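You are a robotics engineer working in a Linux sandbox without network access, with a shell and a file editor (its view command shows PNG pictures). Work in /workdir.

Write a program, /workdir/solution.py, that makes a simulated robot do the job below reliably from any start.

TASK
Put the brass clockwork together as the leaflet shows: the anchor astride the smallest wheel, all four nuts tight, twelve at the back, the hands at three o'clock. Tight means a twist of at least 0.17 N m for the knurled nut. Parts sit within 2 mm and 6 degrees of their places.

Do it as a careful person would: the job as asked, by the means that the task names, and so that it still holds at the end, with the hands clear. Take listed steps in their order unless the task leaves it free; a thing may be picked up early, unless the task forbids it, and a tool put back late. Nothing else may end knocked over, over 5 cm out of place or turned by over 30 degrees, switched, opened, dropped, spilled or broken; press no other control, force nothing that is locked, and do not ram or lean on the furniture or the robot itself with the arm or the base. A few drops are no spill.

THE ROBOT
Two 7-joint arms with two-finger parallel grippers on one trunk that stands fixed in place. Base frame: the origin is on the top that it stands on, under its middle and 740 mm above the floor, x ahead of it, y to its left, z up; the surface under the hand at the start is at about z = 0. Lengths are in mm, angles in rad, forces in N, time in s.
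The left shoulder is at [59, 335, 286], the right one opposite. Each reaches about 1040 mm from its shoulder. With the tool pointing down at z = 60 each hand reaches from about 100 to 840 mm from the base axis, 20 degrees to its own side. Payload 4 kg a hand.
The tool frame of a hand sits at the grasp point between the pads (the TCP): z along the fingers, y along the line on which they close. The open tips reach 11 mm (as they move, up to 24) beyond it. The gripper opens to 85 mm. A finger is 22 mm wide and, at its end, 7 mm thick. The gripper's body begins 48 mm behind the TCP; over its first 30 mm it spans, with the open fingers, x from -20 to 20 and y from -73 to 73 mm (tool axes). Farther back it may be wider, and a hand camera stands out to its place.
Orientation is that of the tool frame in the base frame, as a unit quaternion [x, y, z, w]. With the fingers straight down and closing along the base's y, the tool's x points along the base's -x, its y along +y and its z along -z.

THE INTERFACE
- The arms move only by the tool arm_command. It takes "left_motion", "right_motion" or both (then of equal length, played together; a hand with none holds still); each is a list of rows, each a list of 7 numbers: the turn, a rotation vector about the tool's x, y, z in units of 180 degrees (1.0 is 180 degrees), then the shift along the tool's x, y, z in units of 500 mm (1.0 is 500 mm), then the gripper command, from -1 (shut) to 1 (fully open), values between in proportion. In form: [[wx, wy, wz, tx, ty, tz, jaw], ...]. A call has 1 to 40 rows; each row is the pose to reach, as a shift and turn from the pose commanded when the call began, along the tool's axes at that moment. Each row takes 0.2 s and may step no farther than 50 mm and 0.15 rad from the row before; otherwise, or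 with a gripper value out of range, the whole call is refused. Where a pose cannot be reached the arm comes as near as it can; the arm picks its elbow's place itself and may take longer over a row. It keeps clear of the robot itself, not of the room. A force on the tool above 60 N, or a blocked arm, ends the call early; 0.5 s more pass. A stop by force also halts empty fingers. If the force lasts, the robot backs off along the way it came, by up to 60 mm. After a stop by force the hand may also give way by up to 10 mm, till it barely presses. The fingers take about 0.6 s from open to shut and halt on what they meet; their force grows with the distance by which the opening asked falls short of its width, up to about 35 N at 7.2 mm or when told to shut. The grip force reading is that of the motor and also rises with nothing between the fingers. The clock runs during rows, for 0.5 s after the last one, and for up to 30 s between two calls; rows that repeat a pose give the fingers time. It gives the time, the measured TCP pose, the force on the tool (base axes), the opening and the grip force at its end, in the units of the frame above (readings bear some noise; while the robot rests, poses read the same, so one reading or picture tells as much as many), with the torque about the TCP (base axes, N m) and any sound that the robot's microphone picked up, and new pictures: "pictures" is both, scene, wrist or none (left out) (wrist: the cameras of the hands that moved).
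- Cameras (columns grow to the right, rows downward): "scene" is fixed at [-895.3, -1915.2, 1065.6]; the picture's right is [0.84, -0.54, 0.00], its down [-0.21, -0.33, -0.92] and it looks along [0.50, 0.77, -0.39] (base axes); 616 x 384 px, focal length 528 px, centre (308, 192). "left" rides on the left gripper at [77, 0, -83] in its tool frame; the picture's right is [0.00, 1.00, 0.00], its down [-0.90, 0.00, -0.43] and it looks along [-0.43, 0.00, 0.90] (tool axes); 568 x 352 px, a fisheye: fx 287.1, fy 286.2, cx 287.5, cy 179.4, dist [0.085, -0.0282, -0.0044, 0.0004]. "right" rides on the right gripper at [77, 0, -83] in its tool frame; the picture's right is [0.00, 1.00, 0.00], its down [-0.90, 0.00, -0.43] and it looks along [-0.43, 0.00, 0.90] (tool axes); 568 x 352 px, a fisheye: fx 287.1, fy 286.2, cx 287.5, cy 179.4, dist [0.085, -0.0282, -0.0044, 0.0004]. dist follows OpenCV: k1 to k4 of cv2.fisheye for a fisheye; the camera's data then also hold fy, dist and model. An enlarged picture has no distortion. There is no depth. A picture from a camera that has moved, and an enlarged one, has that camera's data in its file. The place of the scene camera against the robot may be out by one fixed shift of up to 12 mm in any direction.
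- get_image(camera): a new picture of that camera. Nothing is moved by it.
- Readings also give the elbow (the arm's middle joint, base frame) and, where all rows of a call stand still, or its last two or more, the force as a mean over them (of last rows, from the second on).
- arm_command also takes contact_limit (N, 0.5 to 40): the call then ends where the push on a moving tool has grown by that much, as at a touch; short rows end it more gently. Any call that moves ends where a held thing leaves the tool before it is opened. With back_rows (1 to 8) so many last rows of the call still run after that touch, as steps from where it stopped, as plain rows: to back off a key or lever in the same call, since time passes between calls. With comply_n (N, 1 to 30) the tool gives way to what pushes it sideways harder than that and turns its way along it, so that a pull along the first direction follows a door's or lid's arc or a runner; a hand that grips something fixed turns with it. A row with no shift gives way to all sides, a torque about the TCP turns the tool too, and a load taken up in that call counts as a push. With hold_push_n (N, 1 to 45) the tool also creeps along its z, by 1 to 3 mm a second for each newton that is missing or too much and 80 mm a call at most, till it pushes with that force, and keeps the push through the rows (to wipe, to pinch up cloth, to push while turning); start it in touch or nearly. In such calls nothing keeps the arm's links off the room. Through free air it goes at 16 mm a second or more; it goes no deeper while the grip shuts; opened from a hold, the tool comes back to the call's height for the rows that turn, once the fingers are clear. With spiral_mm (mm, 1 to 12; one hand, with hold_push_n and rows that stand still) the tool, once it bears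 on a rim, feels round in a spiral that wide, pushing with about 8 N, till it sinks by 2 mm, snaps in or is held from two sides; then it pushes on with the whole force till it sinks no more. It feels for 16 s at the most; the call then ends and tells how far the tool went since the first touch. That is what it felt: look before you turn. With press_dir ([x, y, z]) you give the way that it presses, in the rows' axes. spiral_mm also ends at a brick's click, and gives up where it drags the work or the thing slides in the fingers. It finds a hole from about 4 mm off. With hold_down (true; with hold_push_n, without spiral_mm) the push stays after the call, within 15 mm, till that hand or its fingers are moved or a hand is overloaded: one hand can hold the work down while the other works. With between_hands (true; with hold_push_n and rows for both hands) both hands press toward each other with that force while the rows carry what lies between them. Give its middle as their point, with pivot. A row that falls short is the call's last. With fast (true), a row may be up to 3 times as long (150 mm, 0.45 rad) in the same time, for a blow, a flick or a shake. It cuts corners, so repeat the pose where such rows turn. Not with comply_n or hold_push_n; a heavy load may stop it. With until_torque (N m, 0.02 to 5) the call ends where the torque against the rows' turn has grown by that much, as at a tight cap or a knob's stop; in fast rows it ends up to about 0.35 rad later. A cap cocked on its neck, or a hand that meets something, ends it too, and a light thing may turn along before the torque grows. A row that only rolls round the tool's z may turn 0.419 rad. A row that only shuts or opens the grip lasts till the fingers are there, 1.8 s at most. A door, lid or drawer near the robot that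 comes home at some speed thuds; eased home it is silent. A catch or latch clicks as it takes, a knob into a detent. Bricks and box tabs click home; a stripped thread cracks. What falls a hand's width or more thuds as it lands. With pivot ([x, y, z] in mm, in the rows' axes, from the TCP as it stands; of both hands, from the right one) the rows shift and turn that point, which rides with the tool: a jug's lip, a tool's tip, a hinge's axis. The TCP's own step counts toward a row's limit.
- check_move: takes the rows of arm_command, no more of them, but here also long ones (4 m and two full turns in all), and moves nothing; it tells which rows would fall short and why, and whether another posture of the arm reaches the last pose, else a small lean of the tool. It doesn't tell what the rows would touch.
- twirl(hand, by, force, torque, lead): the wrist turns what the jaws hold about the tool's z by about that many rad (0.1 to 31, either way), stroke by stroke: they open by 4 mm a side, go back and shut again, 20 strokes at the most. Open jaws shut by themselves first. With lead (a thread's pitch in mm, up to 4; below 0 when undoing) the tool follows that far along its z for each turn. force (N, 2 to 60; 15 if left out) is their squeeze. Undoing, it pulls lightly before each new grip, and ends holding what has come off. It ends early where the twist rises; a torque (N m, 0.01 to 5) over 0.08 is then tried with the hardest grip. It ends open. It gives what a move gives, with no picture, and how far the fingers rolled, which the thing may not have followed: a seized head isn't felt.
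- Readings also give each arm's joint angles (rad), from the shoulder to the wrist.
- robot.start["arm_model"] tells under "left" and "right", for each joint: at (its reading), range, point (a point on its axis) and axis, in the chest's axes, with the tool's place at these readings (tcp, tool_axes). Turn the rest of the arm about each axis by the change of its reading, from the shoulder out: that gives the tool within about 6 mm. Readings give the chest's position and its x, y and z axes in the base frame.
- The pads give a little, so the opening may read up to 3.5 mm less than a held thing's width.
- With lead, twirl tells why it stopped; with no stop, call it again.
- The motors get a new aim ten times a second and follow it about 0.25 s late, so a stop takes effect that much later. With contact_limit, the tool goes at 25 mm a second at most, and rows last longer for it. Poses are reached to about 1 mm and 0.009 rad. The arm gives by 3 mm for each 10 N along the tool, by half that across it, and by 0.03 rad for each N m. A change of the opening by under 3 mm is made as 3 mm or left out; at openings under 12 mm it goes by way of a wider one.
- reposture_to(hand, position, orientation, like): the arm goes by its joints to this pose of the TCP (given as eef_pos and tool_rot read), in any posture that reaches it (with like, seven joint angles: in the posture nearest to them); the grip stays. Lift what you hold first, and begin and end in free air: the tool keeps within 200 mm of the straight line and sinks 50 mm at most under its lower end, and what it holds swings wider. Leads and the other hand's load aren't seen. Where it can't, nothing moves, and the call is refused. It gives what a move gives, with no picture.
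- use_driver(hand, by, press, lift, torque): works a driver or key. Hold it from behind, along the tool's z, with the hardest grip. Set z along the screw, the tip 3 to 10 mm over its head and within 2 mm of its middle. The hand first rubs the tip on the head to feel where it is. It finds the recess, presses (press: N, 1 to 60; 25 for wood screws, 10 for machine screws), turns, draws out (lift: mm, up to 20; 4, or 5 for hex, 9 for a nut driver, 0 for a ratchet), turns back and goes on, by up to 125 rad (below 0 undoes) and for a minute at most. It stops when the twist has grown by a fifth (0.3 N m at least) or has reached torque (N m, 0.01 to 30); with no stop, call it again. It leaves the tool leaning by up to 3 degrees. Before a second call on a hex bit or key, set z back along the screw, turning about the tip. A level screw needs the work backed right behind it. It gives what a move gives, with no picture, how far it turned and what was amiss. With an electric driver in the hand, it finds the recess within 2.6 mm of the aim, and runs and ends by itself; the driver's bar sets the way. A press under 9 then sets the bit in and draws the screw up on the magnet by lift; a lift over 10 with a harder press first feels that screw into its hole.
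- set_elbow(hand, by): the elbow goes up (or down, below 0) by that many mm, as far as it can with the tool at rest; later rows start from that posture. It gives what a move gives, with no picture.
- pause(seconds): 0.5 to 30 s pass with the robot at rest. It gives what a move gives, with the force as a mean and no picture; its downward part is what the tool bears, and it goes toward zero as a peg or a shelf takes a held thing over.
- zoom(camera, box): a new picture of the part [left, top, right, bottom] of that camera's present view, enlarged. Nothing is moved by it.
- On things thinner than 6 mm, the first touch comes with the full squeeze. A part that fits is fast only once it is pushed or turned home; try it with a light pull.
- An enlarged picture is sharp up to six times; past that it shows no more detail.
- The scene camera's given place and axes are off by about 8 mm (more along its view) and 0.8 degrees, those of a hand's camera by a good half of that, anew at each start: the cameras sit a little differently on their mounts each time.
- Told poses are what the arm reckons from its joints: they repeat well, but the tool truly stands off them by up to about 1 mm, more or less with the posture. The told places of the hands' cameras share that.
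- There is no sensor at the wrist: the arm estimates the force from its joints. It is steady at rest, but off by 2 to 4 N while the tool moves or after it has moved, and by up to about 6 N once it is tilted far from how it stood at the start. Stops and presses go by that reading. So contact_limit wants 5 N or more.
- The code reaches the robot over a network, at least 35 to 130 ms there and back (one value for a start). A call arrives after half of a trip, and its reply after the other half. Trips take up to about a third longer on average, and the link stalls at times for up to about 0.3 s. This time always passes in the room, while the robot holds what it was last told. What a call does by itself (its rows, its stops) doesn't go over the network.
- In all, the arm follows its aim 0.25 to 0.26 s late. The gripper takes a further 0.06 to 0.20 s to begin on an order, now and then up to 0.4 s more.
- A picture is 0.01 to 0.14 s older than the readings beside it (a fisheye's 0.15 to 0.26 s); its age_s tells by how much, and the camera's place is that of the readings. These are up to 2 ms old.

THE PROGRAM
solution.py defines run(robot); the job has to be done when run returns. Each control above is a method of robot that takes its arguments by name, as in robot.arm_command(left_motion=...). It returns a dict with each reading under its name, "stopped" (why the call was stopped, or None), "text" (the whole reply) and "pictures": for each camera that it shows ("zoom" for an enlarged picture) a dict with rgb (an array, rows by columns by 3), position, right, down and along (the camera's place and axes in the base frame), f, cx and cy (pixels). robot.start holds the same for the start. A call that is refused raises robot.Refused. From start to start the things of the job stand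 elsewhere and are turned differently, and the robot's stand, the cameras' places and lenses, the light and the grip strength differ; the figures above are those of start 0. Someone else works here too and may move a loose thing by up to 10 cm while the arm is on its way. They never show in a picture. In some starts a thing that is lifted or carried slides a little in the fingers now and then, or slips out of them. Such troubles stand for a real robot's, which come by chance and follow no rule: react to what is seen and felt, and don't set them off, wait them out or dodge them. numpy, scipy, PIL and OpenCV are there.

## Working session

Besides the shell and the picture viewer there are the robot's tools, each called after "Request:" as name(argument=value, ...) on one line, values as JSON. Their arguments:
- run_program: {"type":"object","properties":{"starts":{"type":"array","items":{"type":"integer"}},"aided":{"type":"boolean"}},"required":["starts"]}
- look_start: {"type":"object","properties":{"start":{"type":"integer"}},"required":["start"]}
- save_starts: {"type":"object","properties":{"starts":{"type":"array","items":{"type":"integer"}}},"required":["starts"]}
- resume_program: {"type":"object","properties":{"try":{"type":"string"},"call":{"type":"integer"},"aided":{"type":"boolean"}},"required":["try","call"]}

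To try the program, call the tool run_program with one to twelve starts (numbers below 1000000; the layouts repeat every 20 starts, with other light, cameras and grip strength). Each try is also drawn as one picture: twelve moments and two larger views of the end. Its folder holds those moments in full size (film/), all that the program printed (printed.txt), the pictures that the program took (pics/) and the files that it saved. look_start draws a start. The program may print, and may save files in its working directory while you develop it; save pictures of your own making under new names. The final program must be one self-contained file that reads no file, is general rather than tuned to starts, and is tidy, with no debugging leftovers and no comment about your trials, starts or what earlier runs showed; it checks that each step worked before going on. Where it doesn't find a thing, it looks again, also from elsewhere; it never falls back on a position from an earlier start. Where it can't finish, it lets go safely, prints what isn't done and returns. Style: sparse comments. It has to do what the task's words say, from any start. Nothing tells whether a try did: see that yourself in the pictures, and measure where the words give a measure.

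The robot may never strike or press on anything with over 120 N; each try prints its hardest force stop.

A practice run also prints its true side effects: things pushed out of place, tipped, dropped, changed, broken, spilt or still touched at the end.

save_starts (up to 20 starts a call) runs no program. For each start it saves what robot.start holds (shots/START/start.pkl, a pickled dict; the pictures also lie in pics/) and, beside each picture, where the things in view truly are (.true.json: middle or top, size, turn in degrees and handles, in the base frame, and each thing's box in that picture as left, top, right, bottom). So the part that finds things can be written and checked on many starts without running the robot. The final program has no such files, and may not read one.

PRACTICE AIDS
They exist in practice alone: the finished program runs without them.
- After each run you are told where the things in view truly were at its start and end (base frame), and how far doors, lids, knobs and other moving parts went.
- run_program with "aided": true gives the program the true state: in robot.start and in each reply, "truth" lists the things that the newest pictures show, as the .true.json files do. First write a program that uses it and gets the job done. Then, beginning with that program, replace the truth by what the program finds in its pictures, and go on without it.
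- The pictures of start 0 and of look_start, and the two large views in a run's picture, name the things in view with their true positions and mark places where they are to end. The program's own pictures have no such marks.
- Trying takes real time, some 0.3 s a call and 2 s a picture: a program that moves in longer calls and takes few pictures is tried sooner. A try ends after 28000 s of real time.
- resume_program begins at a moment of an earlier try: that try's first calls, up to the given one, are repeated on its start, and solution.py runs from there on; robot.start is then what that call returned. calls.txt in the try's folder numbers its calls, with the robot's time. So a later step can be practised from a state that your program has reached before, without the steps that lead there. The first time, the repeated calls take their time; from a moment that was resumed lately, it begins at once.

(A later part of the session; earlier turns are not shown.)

```bash
cd /workdir && wc -l src/*.py && cat build.sh mk.py && cat src/a_base.py src/f_arm.py
```

```text
    96 src/a_base.py
   151 src/b_shapes.py
   148 src/c_parts.py
   219 src/d_vision.py
   161 src/e_search.py
   273 src/f_arm.py
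   288 src/g_bench.py
   227 src/h_plan.py
   480 src/i_job.py
  2043 total
#!/bin/bash
# build.sh [tail files...]
cd /workdir; cat src/*.py "$@" > solution.py; python -c "import ast;ast.parse(open('solution.py').read())"
"""mk.py [last step] [run dir] [checkpoint]"""
import sys,subprocess,re,os
last=int(sys.argv[1]) if len(sys.argv)>1 else 99; blob=b''; calls=0
if len(sys.argv)>3:
    blob=open(f'{sys.argv[2]}/ck_{sys.argv[3]}.pkl','rb').read()
    calls=int(re.findall(rf'checkpoint {sys.argv[3]} after call (\d+)',open(sys.argv[2]+'/log.txt').read())[-1]); print('resume at call',calls)
open('x_cfg.py','w').write(f'\nBLOB={blob!r}\nCALLS={calls}\nLAST={last}\nSKIP=()\n'+os.environ.get('X','')+'\n')
subprocess.run(['./build.sh','devtail.py','x_cfg.py','x_main.py'])
"""Assembles the brass clockwork with two arms and their hand cameras.

Lengths are in mm, angles in rad; a pose is a 4 x 4 matrix in the base frame.
"""
import collections
import contextlib
import functools
import itertools

import cv2
import numpy as np
from scipy import ndimage
from scipy.optimize import least_squares
from scipy.spatial.transform import Rotation

PI = np.pi
UP = np.array([0.0, 0.0, 1.0])
ROUND, SQUARE = np.arange(24) * PI / 12, np.arange(4) * PI / 2
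inv = np.linalg.inv
norm = np.linalg.norm


# ---------------------------------------------------------------- poses

def pose(at=(0, 0, 0), turn=(0, 0, 0)):
    T = np.eye(4)
    T[:3, :3] = turn if np.ndim(turn) == 2 else cv2.Rodrigues(np.array(turn, float))[0]
    T[:3, 3] = at
    return T


def yawed(angle, at=(0, 0, 0)):
    return pose(at, (0, 0, angle))


def rotvec(R):
    return Rotation.from_matrix(R[:3, :3]).as_rotvec()


def carry(T, points):
    return np.asarray(points, float) @ T[:3, :3].T + T[:3, 3]


def shifted(T, by):
    return pose(T[:3, 3] + by, T[:3, :3])


def nudged(T, step):
    """T shifted by step[:3] and turned by step[3:] about its own origin."""
    return pose(T[:3, 3] + step[:3], pose(turn=step[3:])[:3, :3] @ T[:3, :3])


def gap(A, B):
    """The step that nudges A to B."""
    return np.r_[B[:3, 3] - A[:3, 3], rotvec(B[:3, :3] @ A[:3, :3].T)]


def dot(a, b):
    return (a * b).sum(-1)


def unit(v):
    return v / np.maximum(norm(v, axis=-1, keepdims=True), 1e-12)


def wrap(angle, period=2 * PI):
    return (angle + period / 2) % period - period / 2


def heading(v):
    return np.arctan2(v[..., 1], v[..., 0])


def flat(angle):
    return np.stack([np.cos(angle), np.sin(angle), np.zeros_like(angle, float)], -1)


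def swing(a, b):
    """The shortest rotation vector from direction a to direction b."""
    axis = np.cross(a, b)
    if norm(axis) < 1e-9:
        return np.array([0.0 if a @ b > 0 else PI, 0, 0])
    return unit(axis) * np.arctan2(norm(axis), a @ b)


def tilt_of(T):
    return np.arccos(np.clip(T[..., 2, 2], -1, 1))


def levelled(T):
    return nudged(T, np.r_[0, 0, 0, swing(T[:3, 2], UP * np.sign(T[2, 2]))])


def squared(T, like):
    """T turned about its z by the quarter turns that bring it nearest to another pose."""
    return T @ yawed(-PI / 2 * round(heading((inv(like) @ T)[:3, 0]) / (PI / 2)))


# ---------------------------------------------------------------- an arm and its camera

FLIP = np.diag([1.0, -1.0, -1.0])
JOINT_AXES = np.array([(0, 0, 1)] + [(0, 1, 0), (0, 0, -1)] * 3)
GRAIN = np.array([1, 1, 1, 300, 300, 300])
TABLE_GREEN = np.array([100, 138, 110]) / 255


class Setback(Exception):
    """A step did not work; the job goes back to looking."""


class Refusal(Setback):
    """The robot would not take an order; nothing has moved."""


class Slip(Setback):
    """What was held has left the fingers."""


def pointing_down(yaw, lean=(0, 0, 0)):
    return pose(turn=lean)[:3, :3] @ yawed(yaw)[:3, :3] @ FLIP


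def told_camera(picture):
    u, _, vt = np.linalg.svd(np.c_[picture['right'], picture['down'], picture['along']])
    return pose(picture['position'], u @ vt)


def straight(A, B, shift=40.0, turn=0.13):
    step = gap(A, B)
    count = int(max(1, np.ceil(norm(step[:3]) / shift), np.ceil(norm(step[3:]) / turn)))
    return [nudged(A, step * (k + 1) / count) for k in range(count)]


def paced(poses, shift=42.0, turn=0.135):
    """Rows along a line of poses that start and end slowly."""
    steps = [gap(A, B) for A, B in zip(poses, poses[1:])]
    marks = np.cumsum([0] + [max(norm(s[:3]) / shift, norm(s[3:]) / turn, 1e-6) for s in steps])
    speeds = [0.4, 0.4]
    while sum(speeds) < marks[-1]:
        speeds.insert(len(speeds) // 2, 0.75 if len(speeds) < 4 else 1.0)
    rows = []
    for mark in np.cumsum(speeds) / sum(speeds) * marks[-1]:
        k = min(np.searchsorted(marks, mark), len(steps)) - 1
        rows.append(nudged(poses[k], steps[k] * (mark - marks[k]) / (marks[k + 1] - marks[k])))
    return rows


class Arm:
    def __init__(self, robot, readings, side):
        self.robot, self.readings, self.side = robot, readings, side
        self.sign = 1 if side == 'left' else -1
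        self.mirror = np.array([-self.sign, 1] * 3 + [-self.sign])
        self.base = np.r_[robot.start['arm_model'][side]['point'][0][:2], 0]
        self.shoulder = self.base + SHOULDER_HEIGHT * UP
        self.lens = robot.start['pictures'][side]
        self.camera_in_tool = inv(self.tool) @ told_camera(self.lens)
        self.mount, self.gains = np.eye(4), np.ones(3)
        self.width, self.load, self.load_in_tool, self.load_width = 85.0, None, None, 0.0

    def reading(self, name):
        return self.readings[f'{self.side}_{name}']

    @property
    def tool(self):
        return pose(self.reading('eef_pos'), Rotation.from_quat(self.reading('tool_rot')).as_matrix())

    @property
    def opening(self):
        return self.reading('grip_width')

    @property
    def empty(self):
        return self.opening < 0.4 * self.load_width

    # Shape and reach

    def joints(self, T):
        """Elbow and wrist for tool poses, with the elbow up."""
        wrist = T[..., :3, 3] - HAND * T[..., :3, 2]
        span, line = norm(wrist - self.shoulder, axis=-1, keepdims=True), unit(wrist - self.shoulder)
        along = np.clip((span ** 2 + UPPER_ARM ** 2 - FOREARM ** 2) / (2 * span), 0, UPPER_ARM)
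        return self.shoulder + along * line + np.sqrt(UPPER_ARM ** 2 - along ** 2) * unit(UP - line[..., 2:] * line), wrist

    def posture(self, T):
        """The joint angles for tool poses, with the elbow up."""
        elbow, wrist = self.joints(T)
        azimuth, forearm = heading(wrist - self.shoulder), unit(wrist - elbow)
        upper, fore = (np.arctan2(dot(v, flat(azimuth)), v[..., 2]) for v in (elbow - self.shoulder, forearm))
        side = flat(azimuth + PI / 2)
        R = np.stack([np.cross(side, forearm), side, forearm], -2) @ (T @ yawed(PI))[..., :3, :3]
        twist, roll = heading(R[..., 2]), heading(R[..., 2, :] * (-1, 1, 0))
        return self.mirror * np.stack([azimuth, upper, 0 * roll, wrap(fore - upper), -twist, tilt_of(R), -roll], -1)

    def tool_at(self, angles):
        T = pose(self.shoulder)
        for angle, axis, length in zip(angles * self.mirror, JOINT_AXES, (0, UPPER_ARM, 0, FOREARM, 0, HAND, 0)):
            T = T @ pose(turn=angle * axis) @ pose(length * UP)
        return T @ yawed(PI)

    def strain(self, T):
        """How awkward tool poses are; infinite where the arm cannot take them."""
        T = np.asarray(T)
        azimuth, _, _, _, twist, hinge, roll = np.moveaxis(np.abs(self.posture(T)), -1, 0)
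        out = self.joints(T)[1] - self.shoulder
        span = norm(out, axis=-1)
        within = ((252 < span) & (span < 722) & (norm(out[..., :2], axis=-1) > 140) & (azimuth < 2.9)
                  & (twist < 2.2) & (0.08 < hinge) & (hinge < 1.95) & (roll < 2.6))
        cost = ((roll / 2) ** 4 + 0.2 * roll + (twist / 1.7) ** 4 + ramp(span, 660, 722) + ramp(hinge, 0.3, 0.05)
                + ramp(-self.sign * T[..., 1, 3], 0, 330))
        return np.where(within, cost, np.inf)

    def reaches(self, T):
        return np.isfinite(self.strain(T)).all()

    def hand(self, T=None):
        T = self.tool if T is None else T
        bodies = [(gripper(self.opening), T)]
        return bodies + [(self.load.kind.shape, T @ self.load_in_tool)] if self.load else bodies

    def limbs(self, T=None):
        elbow, wrist = self.joints(self.tool if T is None else T)
        if T is None:
            elbow = np.array(self.reading('elbow'), float)
        return [link(self.shoulder, elbow), link(elbow, wrist)]

    @property
    def column(self):
        return link(self.base, self.shoulder)

    def polar(self, T):
        """Azimuth, radius, height, roll and lean of a tool pose about this arm's base."""
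        out = T[:3, 3] - self.base
        azimuth, lean = heading(out), swing(-UP, T[:3, 2])
        roll = wrap(heading(pose(turn=-lean)[:3, :3] @ T[:3, 0]) - azimuth)
        return np.r_[azimuth, norm(out[:2]), out[2], roll, carry(yawed(-azimuth), lean)[:2]]

    def from_polar(self, c):
        return yawed(c[0], self.base) @ pose((c[1], 0, c[2]), pointing_down(c[3], (c[4], c[5], 0)))

    def legs(self, stops):
        """Lines of poses through the stops, each with whether the joints sweep it or the tool goes straight."""
        drift = self.reading('joint angles') - self.posture(self.tool)
        for A, B in zip([self.tool, *stops], stops):
            a, b = self.posture(A) + drift, self.posture(B)
            plain = np.abs(b - self.posture(A))[::2].max() < 0.05 or np.abs(b - a)[::2].max() < 0.45
            if plain and (self.reaches(straight(A, B, 25)) or not self.reaches(A)):
                yield False, straight(A, B, 25)
                continue
            drift, off = 0, gap(self.tool_at(a), A)
            pieces = int(abs(b[0] - a[0]) / 1.2) + 1
            count = int(np.abs((b - a) * (24, 24, 8, 16, 8, 12, 6)).max() / pieces) + 1
            for shares in np.linspace(0, 1, pieces * count + 1)[1:].reshape(pieces, count):
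                yield True, [nudged(self.tool_at(a + (b - a) * s), off * (1 - s)) for s in shares]

    def detours(self, goal, random):
        """Stops on the way to the goal, the low and direct ways first."""
        yield []
        for rise in (0, 35, 75, 130, 200, 280):
            level = max(self.tool[2, 3], goal[2, 3]) + rise
            up, over = (shifted(T, (level - T[2, 3]) * UP) for T in (self.tool, goal))
            a, b = self.polar(up), self.polar(over)
            for bends in ([], [np.r_[b[0], a[1:]]], [np.r_[a[0], b[1:]]], [np.r_[c[0], 280, c[2:]] for c in (a, b)]):
                yield [up, *map(self.from_polar, bends), over]
        for _ in range(60):
            up, over = (T @ pose((0, 0, -random.choice((0, 40, 90)))) for T in (self.tool, goal))
            a, b = self.polar(up), self.polar(over)
            via = a + (b - a) * random.random(6)
            via[1:3], via[4:] = random.uniform((250, 170), (560, 450)), 0
            yield [up, self.from_polar(via), over]

    def routes(self, goal, random):
        for stops in self.detours(goal, random):
            stops = [B for A, B in zip([self.tool, *stops], stops) if norm(gap(A, B) * GRAIN) > 2]
            stops = [T for T in stops if norm(gap(T, goal) * GRAIN) > 2] + [goal]
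            if self.reaches(stops):
                yield list(self.legs(stops))

    # Moving

    def call(self, name, **arguments):
        try:
            reply = getattr(self.robot, name)(**arguments)
        except self.robot.Refused as refusal:
            raise Refusal(f'{name} was refused: {refusal}')
        self.readings.update(reply)
        if self.load:
            self.load.T = self.tool @ self.load_in_tool
            if self.empty:
                raise Slip(f'the {self.load.kind.name} left the fingers')
        return reply

    def rows(self, poses):
        back, jaw = inv(self.tool), float(np.clip(self.width / 42.5 - 1, -1, 1))
        return [[*map(float, np.r_[rotvec(back @ T) / PI, (back @ T)[:3, 3] / 500]), jaw] for T in poses]

    def send(self, poses, **options):
        """Runs through the poses; gives the reason if something stopped the arm."""
        while poses:
            count = 40 if options else 20
            batch, poses = poses[:count], poses[count:]
            reply = self.call('arm_command', **{self.side + '_motion': self.rows(batch)}, pictures='none', **options)
            if reply['stopped']:
                return reply['stopped']
            miss = gap(self.tool, batch[-1])
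            if 'hold_push_n' not in options and (norm(miss[:3]) > 6 or norm(miss[3:]) > 0.04):
                return 'the arm fell short'
        return None

    def follow(self, line):
        rows = paced(line)
        stop = self.send(rows + [rows[-1]] * 2)
        if stop:
            raise Setback(stop)

    def sweep(self, line):
        """Goes by the joints to the line's end, which also keeps the elbow up."""
        T = line[-1]
        try:
            stop = self.call('reposture_to', hand=self.side, position=T[:3, 3].tolist(), like=self.posture(T).tolist(),
                             orientation=Rotation.from_matrix(T[:3, :3]).as_quat().tolist())['stopped']
        except Refusal:
            return self.follow([self.tool, *line])
        if stop:
            raise Setback(stop)

    def move(self, goal):
        self.follow([self.tool, goal])

    def settle(self, goal, within):
        """Takes out what is left between the measured pose and the goal."""
        for _ in range(3):
            miss = gap(self.tool, goal)
            if norm(miss[:3]) < within and norm(miss[3:]) < 0.012:
                break
            self.move(goal)

    def set_fingers(self, width):
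        if width == self.width and abs(width - self.opening) < 3:
            return
        self.width = width
        self.call('arm_command', **{self.side + '_motion': self.rows([self.tool] * 4)}, pictures='none')

    # Looking

    def zoom(self, box):
        picture = self.robot.zoom(camera=self.side, box=[float(x) for x in box])['pictures']['zoom']
        return View(picture, told_camera(picture) @ self.mount, self.gains, self.hand()[:1])

    def look(self, point, radius):
        """An enlarged view of what lies within the radius of a point."""
        p = carry(inv(self.tool @ self.camera_in_tool @ self.mount), point)
        lens, size = self.lens, np.array(self.lens['rgb'].shape[1::-1])
        uv = cv2.fisheye.distortPoints((p[:2] / p[2]).reshape(1, 1, 2), np.diag([lens['f'], lens['fy'], 1.0]),
                                       np.array(lens['dist'], float)).ravel() + (lens['cx'], lens['cy'])
        uv = np.clip(uv, 12, size - 12)
        half = np.minimum(max(47, lens['f'] * np.arctan(radius / norm(p))), np.minimum(uv, size - uv))
        return self.zoom([*(uv - half), *(uv + half)])

    def look_wide(self):
        return self.zoom([0, 0, *self.lens['rgb'].shape[1::-1]])

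    def balance_colours(self, view):
        green = view.paints[..., TABLE] > 0.9
        self.gains = self.gains * TABLE_GREEN / np.median(view.rgb[green & view.downward], axis=0)

    def gaze(self, point, R, distance, slant=0.2, aside=0.0):
        """The tool pose from which the camera sees a point at this distance, slant rad off the tool's axis."""
        sight = unit(np.array([-np.tan(slant), np.tan(aside), 1]))
        return pose(point - R @ (CAMERA_AT + distance * sight), R)
```

```bash
cd /workdir && cat src/g_bench.py
```

```text
# ---------------------------------------------------------------- knowing the bench and getting about on it

class Bench:
    """Both arms and what they have seen so far."""

    def __init__(self, robot):
        self.readings = dict(robot.start)
        self.arms = [Arm(robot, self.readings, side) for side in ('left', 'right')]
        self.things, self.outline, self.wall = [], None, []
        self.random, self.shake = np.random.default_rng(0), 0.0

    def other(self, arm):
        return self.arms[arm is self.arms[0]]

    def all_of(self, kind):
        return [thing for thing in self.things if thing.kind is kind]

    def one(self, kind):
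        return next(iter(self.all_of(kind)), None)

    def wanted(self, kinds):
        """The kinds, once for each thing that has not been made out for sure."""
        return [kind for kind in kinds for _ in range(kind.count - sum(t.score >= SURE for t in self.all_of(kind)))]

    def bodies(self, *without):
        return [thing.body for thing in self.things if thing not in without]

    def fixed(self, without=None):
        return [(POLE, np.eye(4))] + [arm.column for arm in self.arms if arm is not without] + self.wall

    def backdrop(self, arm, *without):
        """All that may show in this arm's pictures."""
        other = self.other(arm)
        return self.bodies(*without) + self.fixed() + other.limbs() + other.hand()[:1] + arm.limbs()

    def on_table(self, point):
        """Distance from the table's edge, below zero beyond it."""
        return cv2.pointPolygonTest(self.outline, (float(point[0]), float(point[1])), True)

    def ground(self, point):
        """Height of what a thing lying here would rest on."""
        plate = self.one(PLATE)
        supports = [(plate, TOP)] if plate and plate.seated else []
        supports += [(self.one(TRAY), 8), (self.one(BLOCK), DECK)]
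        supports += [(self.one(REST), 6)] if self.wanted([PLATE]) else []
        for thing, level in supports:
            if thing and (np.abs(carry(inv(thing.T), point)[:2]) < thing.kind.shape.high[:2]).all():
                return level
        return 0

    # Moving

    def room(self, arm, T):
        """Clearance of the arm at a pose, less a reserve towards the tall things."""
        hand = arm.hand(T)
        return min(clearance(hand, self.bodies(arm.load)), clearance(hand, self.fixed(), 40) - 10,
                   clearance(arm.limbs(T), self.fixed(arm)))

    def elbow_room(self, arm, line, T=None):
        """Clearance of an arm along a line of poses from the other one, as it stands or at T."""
        other = self.other(arm)
        rival = other.limbs(T) + other.hand(T)
        return min(clearance(arm.hand(P) + arm.limbs(P), rival, 120) for P in line[::-2])

    def passable(self, arm, line):
        floor = min(70, lowest(arm.hand(line[0])), lowest(arm.hand(line[-1]))) - 3
        needed = min(10, self.room(arm, line[0]) - 1, self.room(arm, line[-1]) - 1)
        return (all(lowest(arm.hand(T)) > floor for T in line[1:])
                and all(self.room(arm, T) > needed for T in line[1:]))

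    def travel(self, arm, goal, yielding=True):
        """Takes the hand to a pose through free air; the other arm makes way if it has to."""
        for legs in arm.routes(goal, self.random):
            line = [arm.tool] + [T for _, leg in legs for T in leg]
            if not self.passable(arm, line):
                continue
            if yielding and self.make_way(arm, line):
                yielding = False
            if self.elbow_room(arm, line) > min(12, self.elbow_room(arm, line[:1]) - 1):
                for by_joints, leg in legs:
                    arm.sweep(leg) if by_joints else arm.move(leg[-1])
                return
        raise Setback(f'no free way for the {arm.side} arm')

    def make_way(self, arm, line):
        return self.elbow_room(arm, line) < 60 and self.park(self.other(arm), line)

    def park(self, arm, line=()):
        """Lifts the arm away to its own side, clear of a line of the other hand's poses."""
        other, offers = self.other(arm), []
        line = [other.tool, *line]
        for azimuth, radius in ((0.7, 340), (0.1, 300), (1.4, 340), (-0.5, 300), (2.1, 340), (2.7, 300)):
            T = arm.from_polar([arm.sign * azimuth, radius, 300, 0, 0, 0])
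            if self.room(arm, T) > 20:
                offers.append((self.elbow_room(other, line, T) - 3 * len(offers), T))
                if offers[-1][0] > 100:
                    break
        for room, T in sorted(offers, key=lambda offer: -offer[0]):
            if room > self.elbow_room(other, line):
                with contextlib.suppress(Setback):
                    self.travel(arm, T, False)
                    return True
        return False

    def withdraw(self, arm, least=0):
        """Lifts the hand straight up until it is clear of everything."""
        T = arm.tool
        for rise in range(0, 160, 8):
            above = shifted(arm.tool, rise * UP)
            if rise > 64 and not arm.reaches(above):
                break
            T = above
            if rise >= least and lowest(arm.hand(T)) > 60 and clearance(arm.hand(T), self.bodies(arm.load)) > 10:
                break
        if T[2, 3] > arm.tool[2, 3] + 1:
            arm.move(T)

    def viewpoints(self, arm, point, distance):
        """Free poses from which the camera sees a point, the handiest first."""
        azimuth, now = heading(point - arm.base), arm.polar(arm.tool)
        ways = np.array(list(itertools.product(np.arange(-2.4, 2.5, 0.4), (0, -0.25, 0.25), (0, -0.25, 0.25, -0.5, -0.75))))
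        poses = [arm.gaze(point, pointing_down(azimuth + roll, carry(yawed(azimuth), (side, out, 0))), distance)
                 for roll, side, out in ways]
        costs = arm.strain(poses) + 3 * norm(ways[:, 1:], axis=1) + 0.2 * np.abs(ways[:, 0] - now[3])
        costs += self.shake * self.random.random(len(costs))
        return (poses[k] for k in np.argsort(costs) if np.isfinite(costs[k]) and self.room(arm, poses[k]) > 15)

    def visit(self, point, distance):
        """Brings the camera of a free hand over the point and gives its arm."""
        for arm in sorted(self.arms, key=lambda arm: (arm.load is not None, abs(norm((point - arm.base)[:2]) - 420))):
            for T in itertools.islice(self.viewpoints(arm, point, distance), 3):
                try:
                    self.travel(arm, T)
                    return arm
                except Slip:
                    raise
                except Setback as setback:
                    print(f'Viewpoint given up: {setback}')
        raise Setback('no viewpoint is free')

    # Looking

    def discover(self, arm, view, kinds=KINDS):
        """Brings the loose things up to date with a view and adds the missing ones that it shows."""
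        for thing in self.things:
            if thing.kind is BLOCK or thing.seated or any(thing is arm.load for arm in self.arms):
                continue
            others = self.backdrop(arm, thing)
            presence = view.presence(*thing.body, others)
            if presence is None or unit(view.eye - thing.middle)[2] < 0.55:
                continue
            found = fit([view], *thing.body, (2, 2, 0.1, 1e-3, 1e-3, 0.03 if thing.kind.period else 1e-3), others, (5, 3, 2))
            if presence < 0.2:
                thing.score = 0
            elif found.share > 0.5 and thing.score >= SURE:
                thing.T = found.T
            elif thing.kind in PARTS:
                thing.score = 0.8 * min(thing.score, SURE)
        if self.wanted(kinds):
            doubtful = [thing for thing in self.things if thing.score < SURE]
            search = Search(view, self.backdrop(arm, *doubtful), self.ground, self.on_table)
            for group in ((BLOCK,), (TRAY, PLATE, DIAL), (REST,), PARTS):
                for thing in search.find(self.wanted([kind for kind in group if kind in kinds])):
                    self.admit(thing)
        self.things = [thing for thing in self.things if thing.score > 0.35]

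    def admit(self, new):
        """Takes in a find unless better ones leave no room for it."""
        if new.kind not in PARTS:
            new.score = 1.0
        rivals = [old for old in self.things if old.score < SURE and norm(old.middle - new.middle) < 20]
        if any(old.score > new.score for old in rivals):
            return
        for old in rivals:
            self.things.remove(old)
            if old.kind is new.kind:
                old.T, old.score, old.oriented = new.T, new.score, new.oriented
                new = old
        self.things.append(new)
        if len(self.all_of(new.kind)) > new.kind.count:
            self.things.remove(min(self.all_of(new.kind), key=lambda thing: thing.score))

    def widen_outline(self, view):
        """Grows the table's outline by the large green patches of a view."""
        green = ((view.paints[..., TABLE] > 0.8) & view.downward).astype(np.uint8)
        green = cv2.morphologyEx(cv2.morphologyEx(green, cv2.MORPH_OPEN, np.ones((3, 3))), cv2.MORPH_CLOSE, np.ones((5, 5)))
        patches = cv2.findContours(green, cv2.RETR_EXTERNAL, cv2.CHAIN_APPROX_NONE)[0]
        points = [view.onto(patch[:, 0].astype(float), 0)[:, :2] for patch in patches if cv2.contourArea(patch) > 2500]
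        if self.outline is not None:
            points.append(self.outline[:, 0])
        if points:
            self.outline = cv2.convexHull(np.vstack(points).astype(np.float32))

    def get_bearings(self):
        """Finds the table, the leaflet and the block from high up."""
        for arm in self.arms:
            arm.balance_colours(arm.look_wide())
        for step in range(8):
            views = [(arm, arm.look_wide()) for arm in self.arms]
            for arm, view in views:
                self.widen_outline(view)
            foot = None if self.wall else find_leaflet([view for _, view in views], self.on_table)
            if foot is not None:
                self.wall = [(LEAFLET, foot @ LEAFLET_LEAN), (WALL, foot)]
            for arm, view in views:
                self.discover(arm, view, [BLOCK])
            if self.wall and self.one(BLOCK):
                return
            for arm in self.arms:
                azimuth = arm.sign * (-0.35, -0.1)[step % 2]
                with contextlib.suppress(Setback):
                    self.travel(arm, arm.from_polar([azimuth, 300 + 40 * step, 380, arm.sign * (step % 4 - 1.5), 0, 0]))
        if not self.one(BLOCK):
            raise Setback('the block is nowhere in sight')

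    def fit_block(self, arm, view):
        """Fits the bare block, also which way round it stands."""
        block = self.one(BLOCK)
        settings = (6, 6, 6, 0.02, 0.02, 0.03), self.backdrop(arm, block)
        found = fit_about(12, [view], *block.body, *settings, (20, 14, 8, 5, 3, 2, 2))
        pins = Shape(sum(map(pin, PINS), []))
        turns = [found.T @ yawed(turn) for turn in SQUARE]
        shares = [fit([view], pins, T, (1, 1, 1, 1e-3, 1e-3, 1e-3), settings[1], (4, 2)).share for T in turns]
        return fit([view], BLOCK.shape, turns[np.argmax(shares)], *settings, (5, 3, 2, 2))

    def calibrate(self, arm):
        """Finds how the camera sits on the hand from views of the block on several sides."""
        block = self.one(BLOCK)
        offers, taken, sightings = list(itertools.islice(self.viewpoints(arm, block.middle, 290), 90)), [], []
        for _ in range(6 if offers else 0):
            taken.append(max(offers, key=lambda T: min((norm(gap(T, P)[3:] * (2, 2, 1)) for P in taken), default=0)))
        taken.sort(key=lambda T: -arm.polar(T)[3] * arm.polar(arm.tool)[3])
        for T, distance in zip(taken, itertools.cycle((310, 215))):
            nearer = arm.gaze(block.middle, T[:3, :3], distance)
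            try:
                self.travel(arm, nearer if arm.reaches(nearer) and self.room(arm, nearer) > 15 else T)
            except Setback:
                continue
            view = arm.look(block.middle, 135)
            found = self.fit_block(arm, view)
            print(f'calibrate {arm.side} share {found.share:.2f}', gap(block.T, found.T) * (1, 1, 1, 1e3, 1e3, 1e3))  # dev
            if found.share > 0.55:
                sightings.append((view.camera @ inv(arm.mount), inv(view.camera) @ found.T, found.info))
                arm.mount, block.T, miss = solve_mount(sightings)
        if len(sightings) < 4 or miss > 8:
            raise Setback(f'the {arm.side} camera did not see the block well enough')
        print(arm.side, gap(np.eye(4), arm.mount) * [1, 1, 1, 1e3, 1e3, 1e3], miss)  # dev

    def survey(self, kinds, shift=0.0):
        """Looks over the table patch by patch until all things of these kinds are made out."""
        spots = [np.array([x + shift, y + shift, 0]) for x in (130, 430, 760) for y in (-560, -200, 160, 480)]
        spots = [spot for spot in spots if self.on_table(spot) > -60]
        spots.sort(key=lambda spot: (norm(spot - self.one(BLOCK).middle) > 420, spot[1] < 0, spot[0]))
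        for spot in spots:
            if not self.wanted(kinds):
                return
            with contextlib.suppress(Setback):
                arm = self.visit(spot, 430)
                view = arm.look(spot, 265)
                self.widen_outline(view)
                self.discover(arm, view)

    def search_near(self, point, kinds):
        """Looks for wanted things round a point, from two sides if need be."""
        for distance in (260, 340):
            if self.wanted(kinds):
                arm = self.visit(point + self.random.normal(0, 15, 3) * (1, 1, 0), distance)
                self.discover(arm, arm.look(point, 0.6 * distance))

    def shift_work(self, shift):
        """Notes that the block, with all that is seated on it, stands elsewhere than thought."""
        for thing in self.things:
            if thing.seated or thing.kind is BLOCK:
                thing.T = shift @ thing.T

    def track_block(self):
        """Finds the block anew after it has been moved."""
        block = self.one(BLOCK)
        work = [block] + [thing for thing in self.things if thing.seated]
        for distance in (380, 430, 330):
            spot = block.middle + self.random.normal(0, 20, 3) * (1, 1, 0)
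            arm = self.visit(spot, distance)
            search = Search(arm.look(spot, 245), self.backdrop(arm, *work), lambda point: 0, self.on_table)
            for found in search.find([BLOCK]):
                return self.shift_work(squared(found.T, block.T) @ inv(block.T))
        raise Setback('the block is not in sight')
```

```bash
cd /workdir && cat src/h_plan.py
```

```text
# ---------------------------------------------------------------- choosing arms, grips and places

class Step:
    """A part and its seat on its host.

    turns: the yaws at which it may sit.
    guide: what it slides onto; entry: how far above the seat the fit begins.
    """

    def __init__(self, kind, host, seat, turns, guide, entry):
        self.kind, self.host, self.seat, self.turns = kind, host, np.array(seat, float), turns
        self.guide, self.entry = Shape(guide), entry
        self.clear = self.guide.high[2] - seat[2]
        self.part, self.screwed, self.done = None, 0.0, False


def leaflet_steps():
    post = [prism for prism in PLATE.shape.prisms if prism[8] > 3]
    astride = heading(np.subtract(PINS[3], PINS[4]))
    return [*(Step(kind, BLOCK, (*at, DECK), ROUND, pin(at), PIN_TOP - DECK) for kind, at in zip(WHEELS, PINS)),
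            Step(ANCHOR, BLOCK, (*PINS[4], DECK), [astride], pin(PINS[4]), PIN_TOP - DECK),
            *(Step(PILLAR, BLOCK, (*at, DECK), ROUND, stud(at), STUD_TOP - DECK) for at in STUDS),
            Step(PLATE, BLOCK, (0, 0, TOP - 2.5), SQUARE, sum(map(stud, STUDS), []), STUD_TOP - TOP + 2.5),
            *(Step(NUT, BLOCK, (*at, TOP), ROUND, stud(at), STUD_TOP - TOP) for at in STUDS),
            Step(DIAL, PLATE, (0, 0, 2.5), [0], post, 12.9),
            Step(HOUR, PLATE, (0, 0, 15.4), [-PI / 2], post, 10.9),
            Step(MINUTE, PLATE, (0, 0, 26.3), [0], post, 10.4)]


# The tool's pose in the part's frame as the fingers close (at) and once the part has settled in them (held).
Grip = collections.namedtuple('Grip', 'at held width cost family')
SLACK = 12


def pad_pose(hold, lean, beyond, higher):
    """The tool leaning about its closing line, a pad's corner beyond the part's axis; and the length of contact."""
    width, low, high = hold
    R, side = pose(turn=(0, lean, 0))[:3, :3] @ FLIP, -1 if lean < 0 else 1
    corner = np.array([side * (22 * np.cos(lean) - beyond), 0, low + higher - min(1.2, 4 * abs(lean))])
    T = pose(corner - R @ (11 * side, 0, fingertip(width)), R)
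    axis = carry(inv(T), np.outer(np.arange(low, high, 0.25), UP))
    return T, 0.25 * ((np.abs(axis[:, 0]) < 11) & (axis[:, 2] < fingertip(width))).sum()


def rests(kind, held, width):
    """Costs and poses, the best first, in which a held part can be put down; a tipped one falls onto its foot."""
    found = []
    for tilt in (0, 0.9, -0.9, 1.1, -1.1, 1.3, -1.3):
        T = pose(turn=tilt * held[:3, 1])
        T = shifted(T, -carry(T, kind.shape.middle) * (1, 1, 0) - lowest([(kind.shape, T)]) * UP)
        drop = max(0, 1.2 - lowest([(gripper(width), T @ held)]))
        if drop < 3.5:
            found.append((5 * abs(tilt) + 1.5 * (1 + (T @ held)[2, 2]) + drop, shifted(T, drop * UP)))
    return sorted(found, key=lambda rest: rest[0])


@functools.lru_cache(None)
def grips(kind, last):
    """Ways to take a part; the last grip, which seats it, stands nearly upright on it."""
    sides = [(np.eye(4), kind.hold)] + ([(kind.flip, kind.under)] if kind.under and not last else [])
    ways = [(0, 11, 0)] + [(lean, 14, 0) for lean in (0.15, -0.15, 0.3, -0.3)]
    if not last:
        ways += itertools.product(np.outer(np.arange(0.45, 1.55, 0.15), (1, -1)).ravel(), (4.5, 7.5, 11, 15), (0, 7))
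    skews = (0, 0.17, -0.17, 0.35, -0.35) if kind.faces == 6 and not last else (0,)
    found = []
    for family, ((frame, hold), way) in enumerate(itertools.product(sides, ways)):
        T, contact = pad_pose(hold, *way)
        label = np.eye(4) if kind.reversible else frame
        onward = [(0, None)] if last else rests(kind, label @ T, hold[0])
        if contact < 5.5 or not onward:
            continue
        for roll in np.arange(kind.faces) * 2 * PI / kind.faces:
            if roll == 0 or kind.period > PI / 3:
                opened, shut = (clearance([(gripper(hold[0] + more), frame @ yawed(roll) @ T)], [(kind.shape, np.eye(4))], 2)
                                for more in (SLACK, 1.4))
            if min(opened, shut) > 0.2:
                cost = (5 if last else 1) * abs(way[0]) + 1.5 * ramp(contact, 13, 5) + ramp(opened, 2, 0.2) + onward[0][0]
                found += [Grip(frame @ yawed(roll + skew) @ T, label @ yawed(roll) @ T, hold[0], cost + 2 * abs(skew), family)
                          for skew in skews]
    return found


class Planner(Bench):
    def seats(self, step):
        return self.one(step.host).T @ np.array([yawed(turn, step.seat) for turn in step.turns])

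    def cheapest(self, offers, price, tries=1500):
        """The cheapest of (bound, ...) offers by a price that is never below the bound, and that price."""
        offers = [(offer[0], offer[0] + self.shake * self.random.random(), offer[1:])
                  for offer in offers if np.isfinite(offer[0])]
        best, choice = np.inf, None
        for bound, shaken, offer in sorted(offers, key=lambda offer: offer[1])[:tries]:
            if shaken >= 0.8 * best:
                break
            cost = price(*offer) + shaken - bound
            if cost < best:
                best, choice = cost, offer
        return best, choice

    def effort(self, arm, T, width, without, floor=0.0):
        """How awkward it is to come to T with the fingers round this width, and to leave; infinite if it cannot be."""
        if lowest([(gripper(width), T)]) < floor + 0.8:
            return np.inf
        line = [T @ pose((0, 0, -back)) for back in (0, 18, 45)] + [shifted(T, 25 * UP), shifted(T, 65 * UP)]
        cost = arm.strain(line).max()
        if not np.isfinite(cost):
            return np.inf
        hands = [(gripper(width + SLACK), P) for P in line[:3 if T[2, 2] < -0.99 else 5]]
        near = clearance(hands, self.bodies(*without), 10)
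        if near < 1.5:
            return np.inf
        tall = min(clearance(hands, self.fixed(), 35), clearance(arm.limbs(T), self.fixed(arm), 25) + 10)
        return np.inf if tall < 16 else cost + 2 * ramp(near, 10, 1.5) + 2 * ramp(tall, 35, 16)

    def taking(self, arm, thing, grip):
        without = [thing, self.one(REST)] if thing.kind is PLATE else [thing]
        return self.effort(arm, thing.T @ grip.at, grip.width, without, np.clip(lowest([thing.body]), -2, 3))

    def best_goal(self, arm, thing, held, width, goals, costs=0.0):
        """The cost and the goal of the handiest way to put a held thing down; costs are those of the goals."""
        costs = costs + np.zeros(len(goals))
        bounds = costs + arm.strain(goals @ held)
        cost, choice = self.cheapest(((bounds[k], k) for k in np.argsort(bounds)[:60]),
                                     lambda k: costs[k] + self.effort(arm, goals[k] @ held, width, [thing]))
        return cost, None if choice is None else goals[choice[0]]

    def finishes(self, thing, step):
        """Each arm and grip that can seat the part, after the cost of doing so."""
        seats, costs, found = self.seats(step), {}, []
        for arm, (n, grip) in itertools.product(self.arms, enumerate(grips(step.kind, True))):
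            key = arm, grip.family if len(seats) > 1 else n
            if key not in costs:
                costs[key] = self.best_goal(arm, thing, grip.held, grip.width, seats)[0]
            if np.isfinite(costs[key]):
                found.append((costs[key] + grip.cost, arm, grip))
        return sorted(found, key=lambda finish: finish[0])

    def free_places(self, thing, step):
        """Upright poses on bare places of the table, and what it costs to bring the part there and on to its seat."""
        radius, seat = thing.kind.radius, self.seats(step)[0, :3, 3]
        spots = np.array([(x, y, 0.0) for x in range(100, 800, 35) for y in range(-700, 701, 35)
                          if self.on_table((x, y)) > radius + 60])
        room = np.min([shape.distance(carry(inv(T), spots + z * UP)) for z in (5, 35)
                       for shape, T in self.bodies(thing) + self.fixed()], axis=0) - radius
        spots, room = spots[room > 20], room[room > 20]
        costs = (norm(spots - thing.middle, axis=1) + 0.5 * norm(spots - seat, axis=1)) / 400 + 2 * ramp(room, 90, 20)
        places = np.array([yawed(turn, spot) for spot in spots for turn in ROUND]).reshape(-1, 4, 4)
        onward = np.full(len(places), 8.0)
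        for cost, arm, grip in self.finishes(thing, step):
            if grip.family == 0 or len(step.turns) == 1:
                onward = np.minimum(onward, cost + arm.strain(places @ grip.at))
        return places, np.repeat(costs, len(ROUND)) + onward

    def best_rest(self, arm, thing, held, width, places, costs):
        """The cost and the goal of the handiest way to put a held part on one of the places."""
        for extra, rest in rests(thing.kind, held, width)[:3]:
            if tilt_of(rest) < 0.1 or arm.load or tilt_of(thing.T) > 0.15:
                cost, goal = self.best_goal(arm, thing, held, width, places @ rest, costs + extra)
                if goal is not None:
                    return cost, goal
        return np.inf, None

    def plan_direct(self, thing, step):
        offers = [(cost + arm.strain(thing.T @ grip.at), arm, grip, cost) for cost, arm, grip in self.finishes(thing, step)]
        return self.cheapest(offers, lambda arm, grip, cost: cost + self.taking(arm, thing, grip))

    def plan_relay(self, thing, step):
        """An arm and a grip that put a part on a handier spot, and upright if that can be done in one go."""
        table, places, onward = grips(thing.kind, False), self.free_places(thing, step), {}
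        least = places[1].min(initial=np.inf)

        def price(arm, grip):
            key = arm, grip.family
            cost = self.taking(arm, thing, grip) if np.isfinite(onward.get(key, 0)) else np.inf
            if np.isfinite(cost) and key not in onward:
                onward[key] = self.best_rest(arm, thing, grip.held, grip.width, *places)[0] - least
            return cost + grip.cost + onward.get(key, 0)

        poses = thing.T @ np.array([grip.at for grip in table])
        offers = [(strain + grip.cost, arm, grip) for arm in self.arms for strain, grip, T in zip(arm.strain(poses), table, poses)
                  if np.isfinite(strain) and lowest([(gripper(grip.width), T)]) > -1]
        cost, choice = self.cheapest(offers, price)
        return cost + least, choice

    def plan(self, thing, step):
        """The arm, its grip, and whether that grip is the last."""
        cost, direct = self.plan_direct(thing, step)
        relay_cost, relay = self.plan_relay(thing, step) if cost > 6 else (np.inf, None)
        print(f'plan {thing.kind.name}: direct {cost:.1f} relay {relay_cost:.1f}')  # dev
        if not (direct or relay):
            raise Setback(f'no grip on the {thing.kind.name}')
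        return (*direct[:2], True) if cost <= relay_cost else (*relay, False)

    def plan_turn(self, block, turn):
        """An arm, its grip across two pins, the block's way round in the air, and its lift."""
        others, pairs = self.bodies(block), []
        for k, roll in itertools.product((0, 2, 3, 4), (PI / 2, -PI / 2)):
            across = np.r_[PINS[k], 0]
            width = norm(across) + 5.2
            T = pose(across / 2 + (DECK + 9 + fingertip(width)) * UP, pointing_down(heading(across) + roll))
            if clearance([(gripper(width + SLACK), T)], [(BLOCK.shape, np.eye(4))], 5) > 3:
                pairs.append(Grip(T, T, width, width / 15, k))
        offers = []
        for lift, share, (shift, angle) in itertools.product((11, 20, 40, 70), (1, 0.5),
                                                             [(0, 0), *itertools.product((20, 40), ROUND[::3])]):
            way = np.array([nudged(block.T, np.r_[s * shift * flat(angle) + lift * UP, 0, 0, s * share * turn])
                            for s in np.linspace(0, 1, 13)])
            reach = max(min(arm.strain(pose(carry(way[-1], (*at, TOP - lift)), pointing_down(heading(way[-1, :3, 3] - arm.base))))
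                            for arm in self.arms) for at in STUDS)
            for arm, grip in itertools.product(self.arms, pairs):
                cost = lift / 15 + shift / 30 + 6 * (1 - share) + 2 * min(reach, 5) + grip.cost + arm.strain(way @ grip.at).max()
                offers.append((cost, arm, grip, way, lift, cost))

        def price(arm, grip, way, lift, cost):
            end = shifted(way[-1], -lift * UP)
            bodies = [(BLOCK.shape, shifted(T, -4 * UP)) for T in way]
            room = clearance([(BLOCK.shape, end)], others + self.fixed())
            if room < 8 or clearance(bodies, others + self.fixed(), 6) < 5 or self.on_table(end[:3, 3]) < 130:
                return np.inf
            return cost + 2 * ramp(room, 30, 8) + max(self.effort(arm, T @ grip.at, grip.width, [block]) for T in (block.T, *way[::4]))

        choice = self.cheapest(offers, price)[1]
        if choice is None:
            raise Setback('there is no room to turn the block')
        return choice[:4]
```

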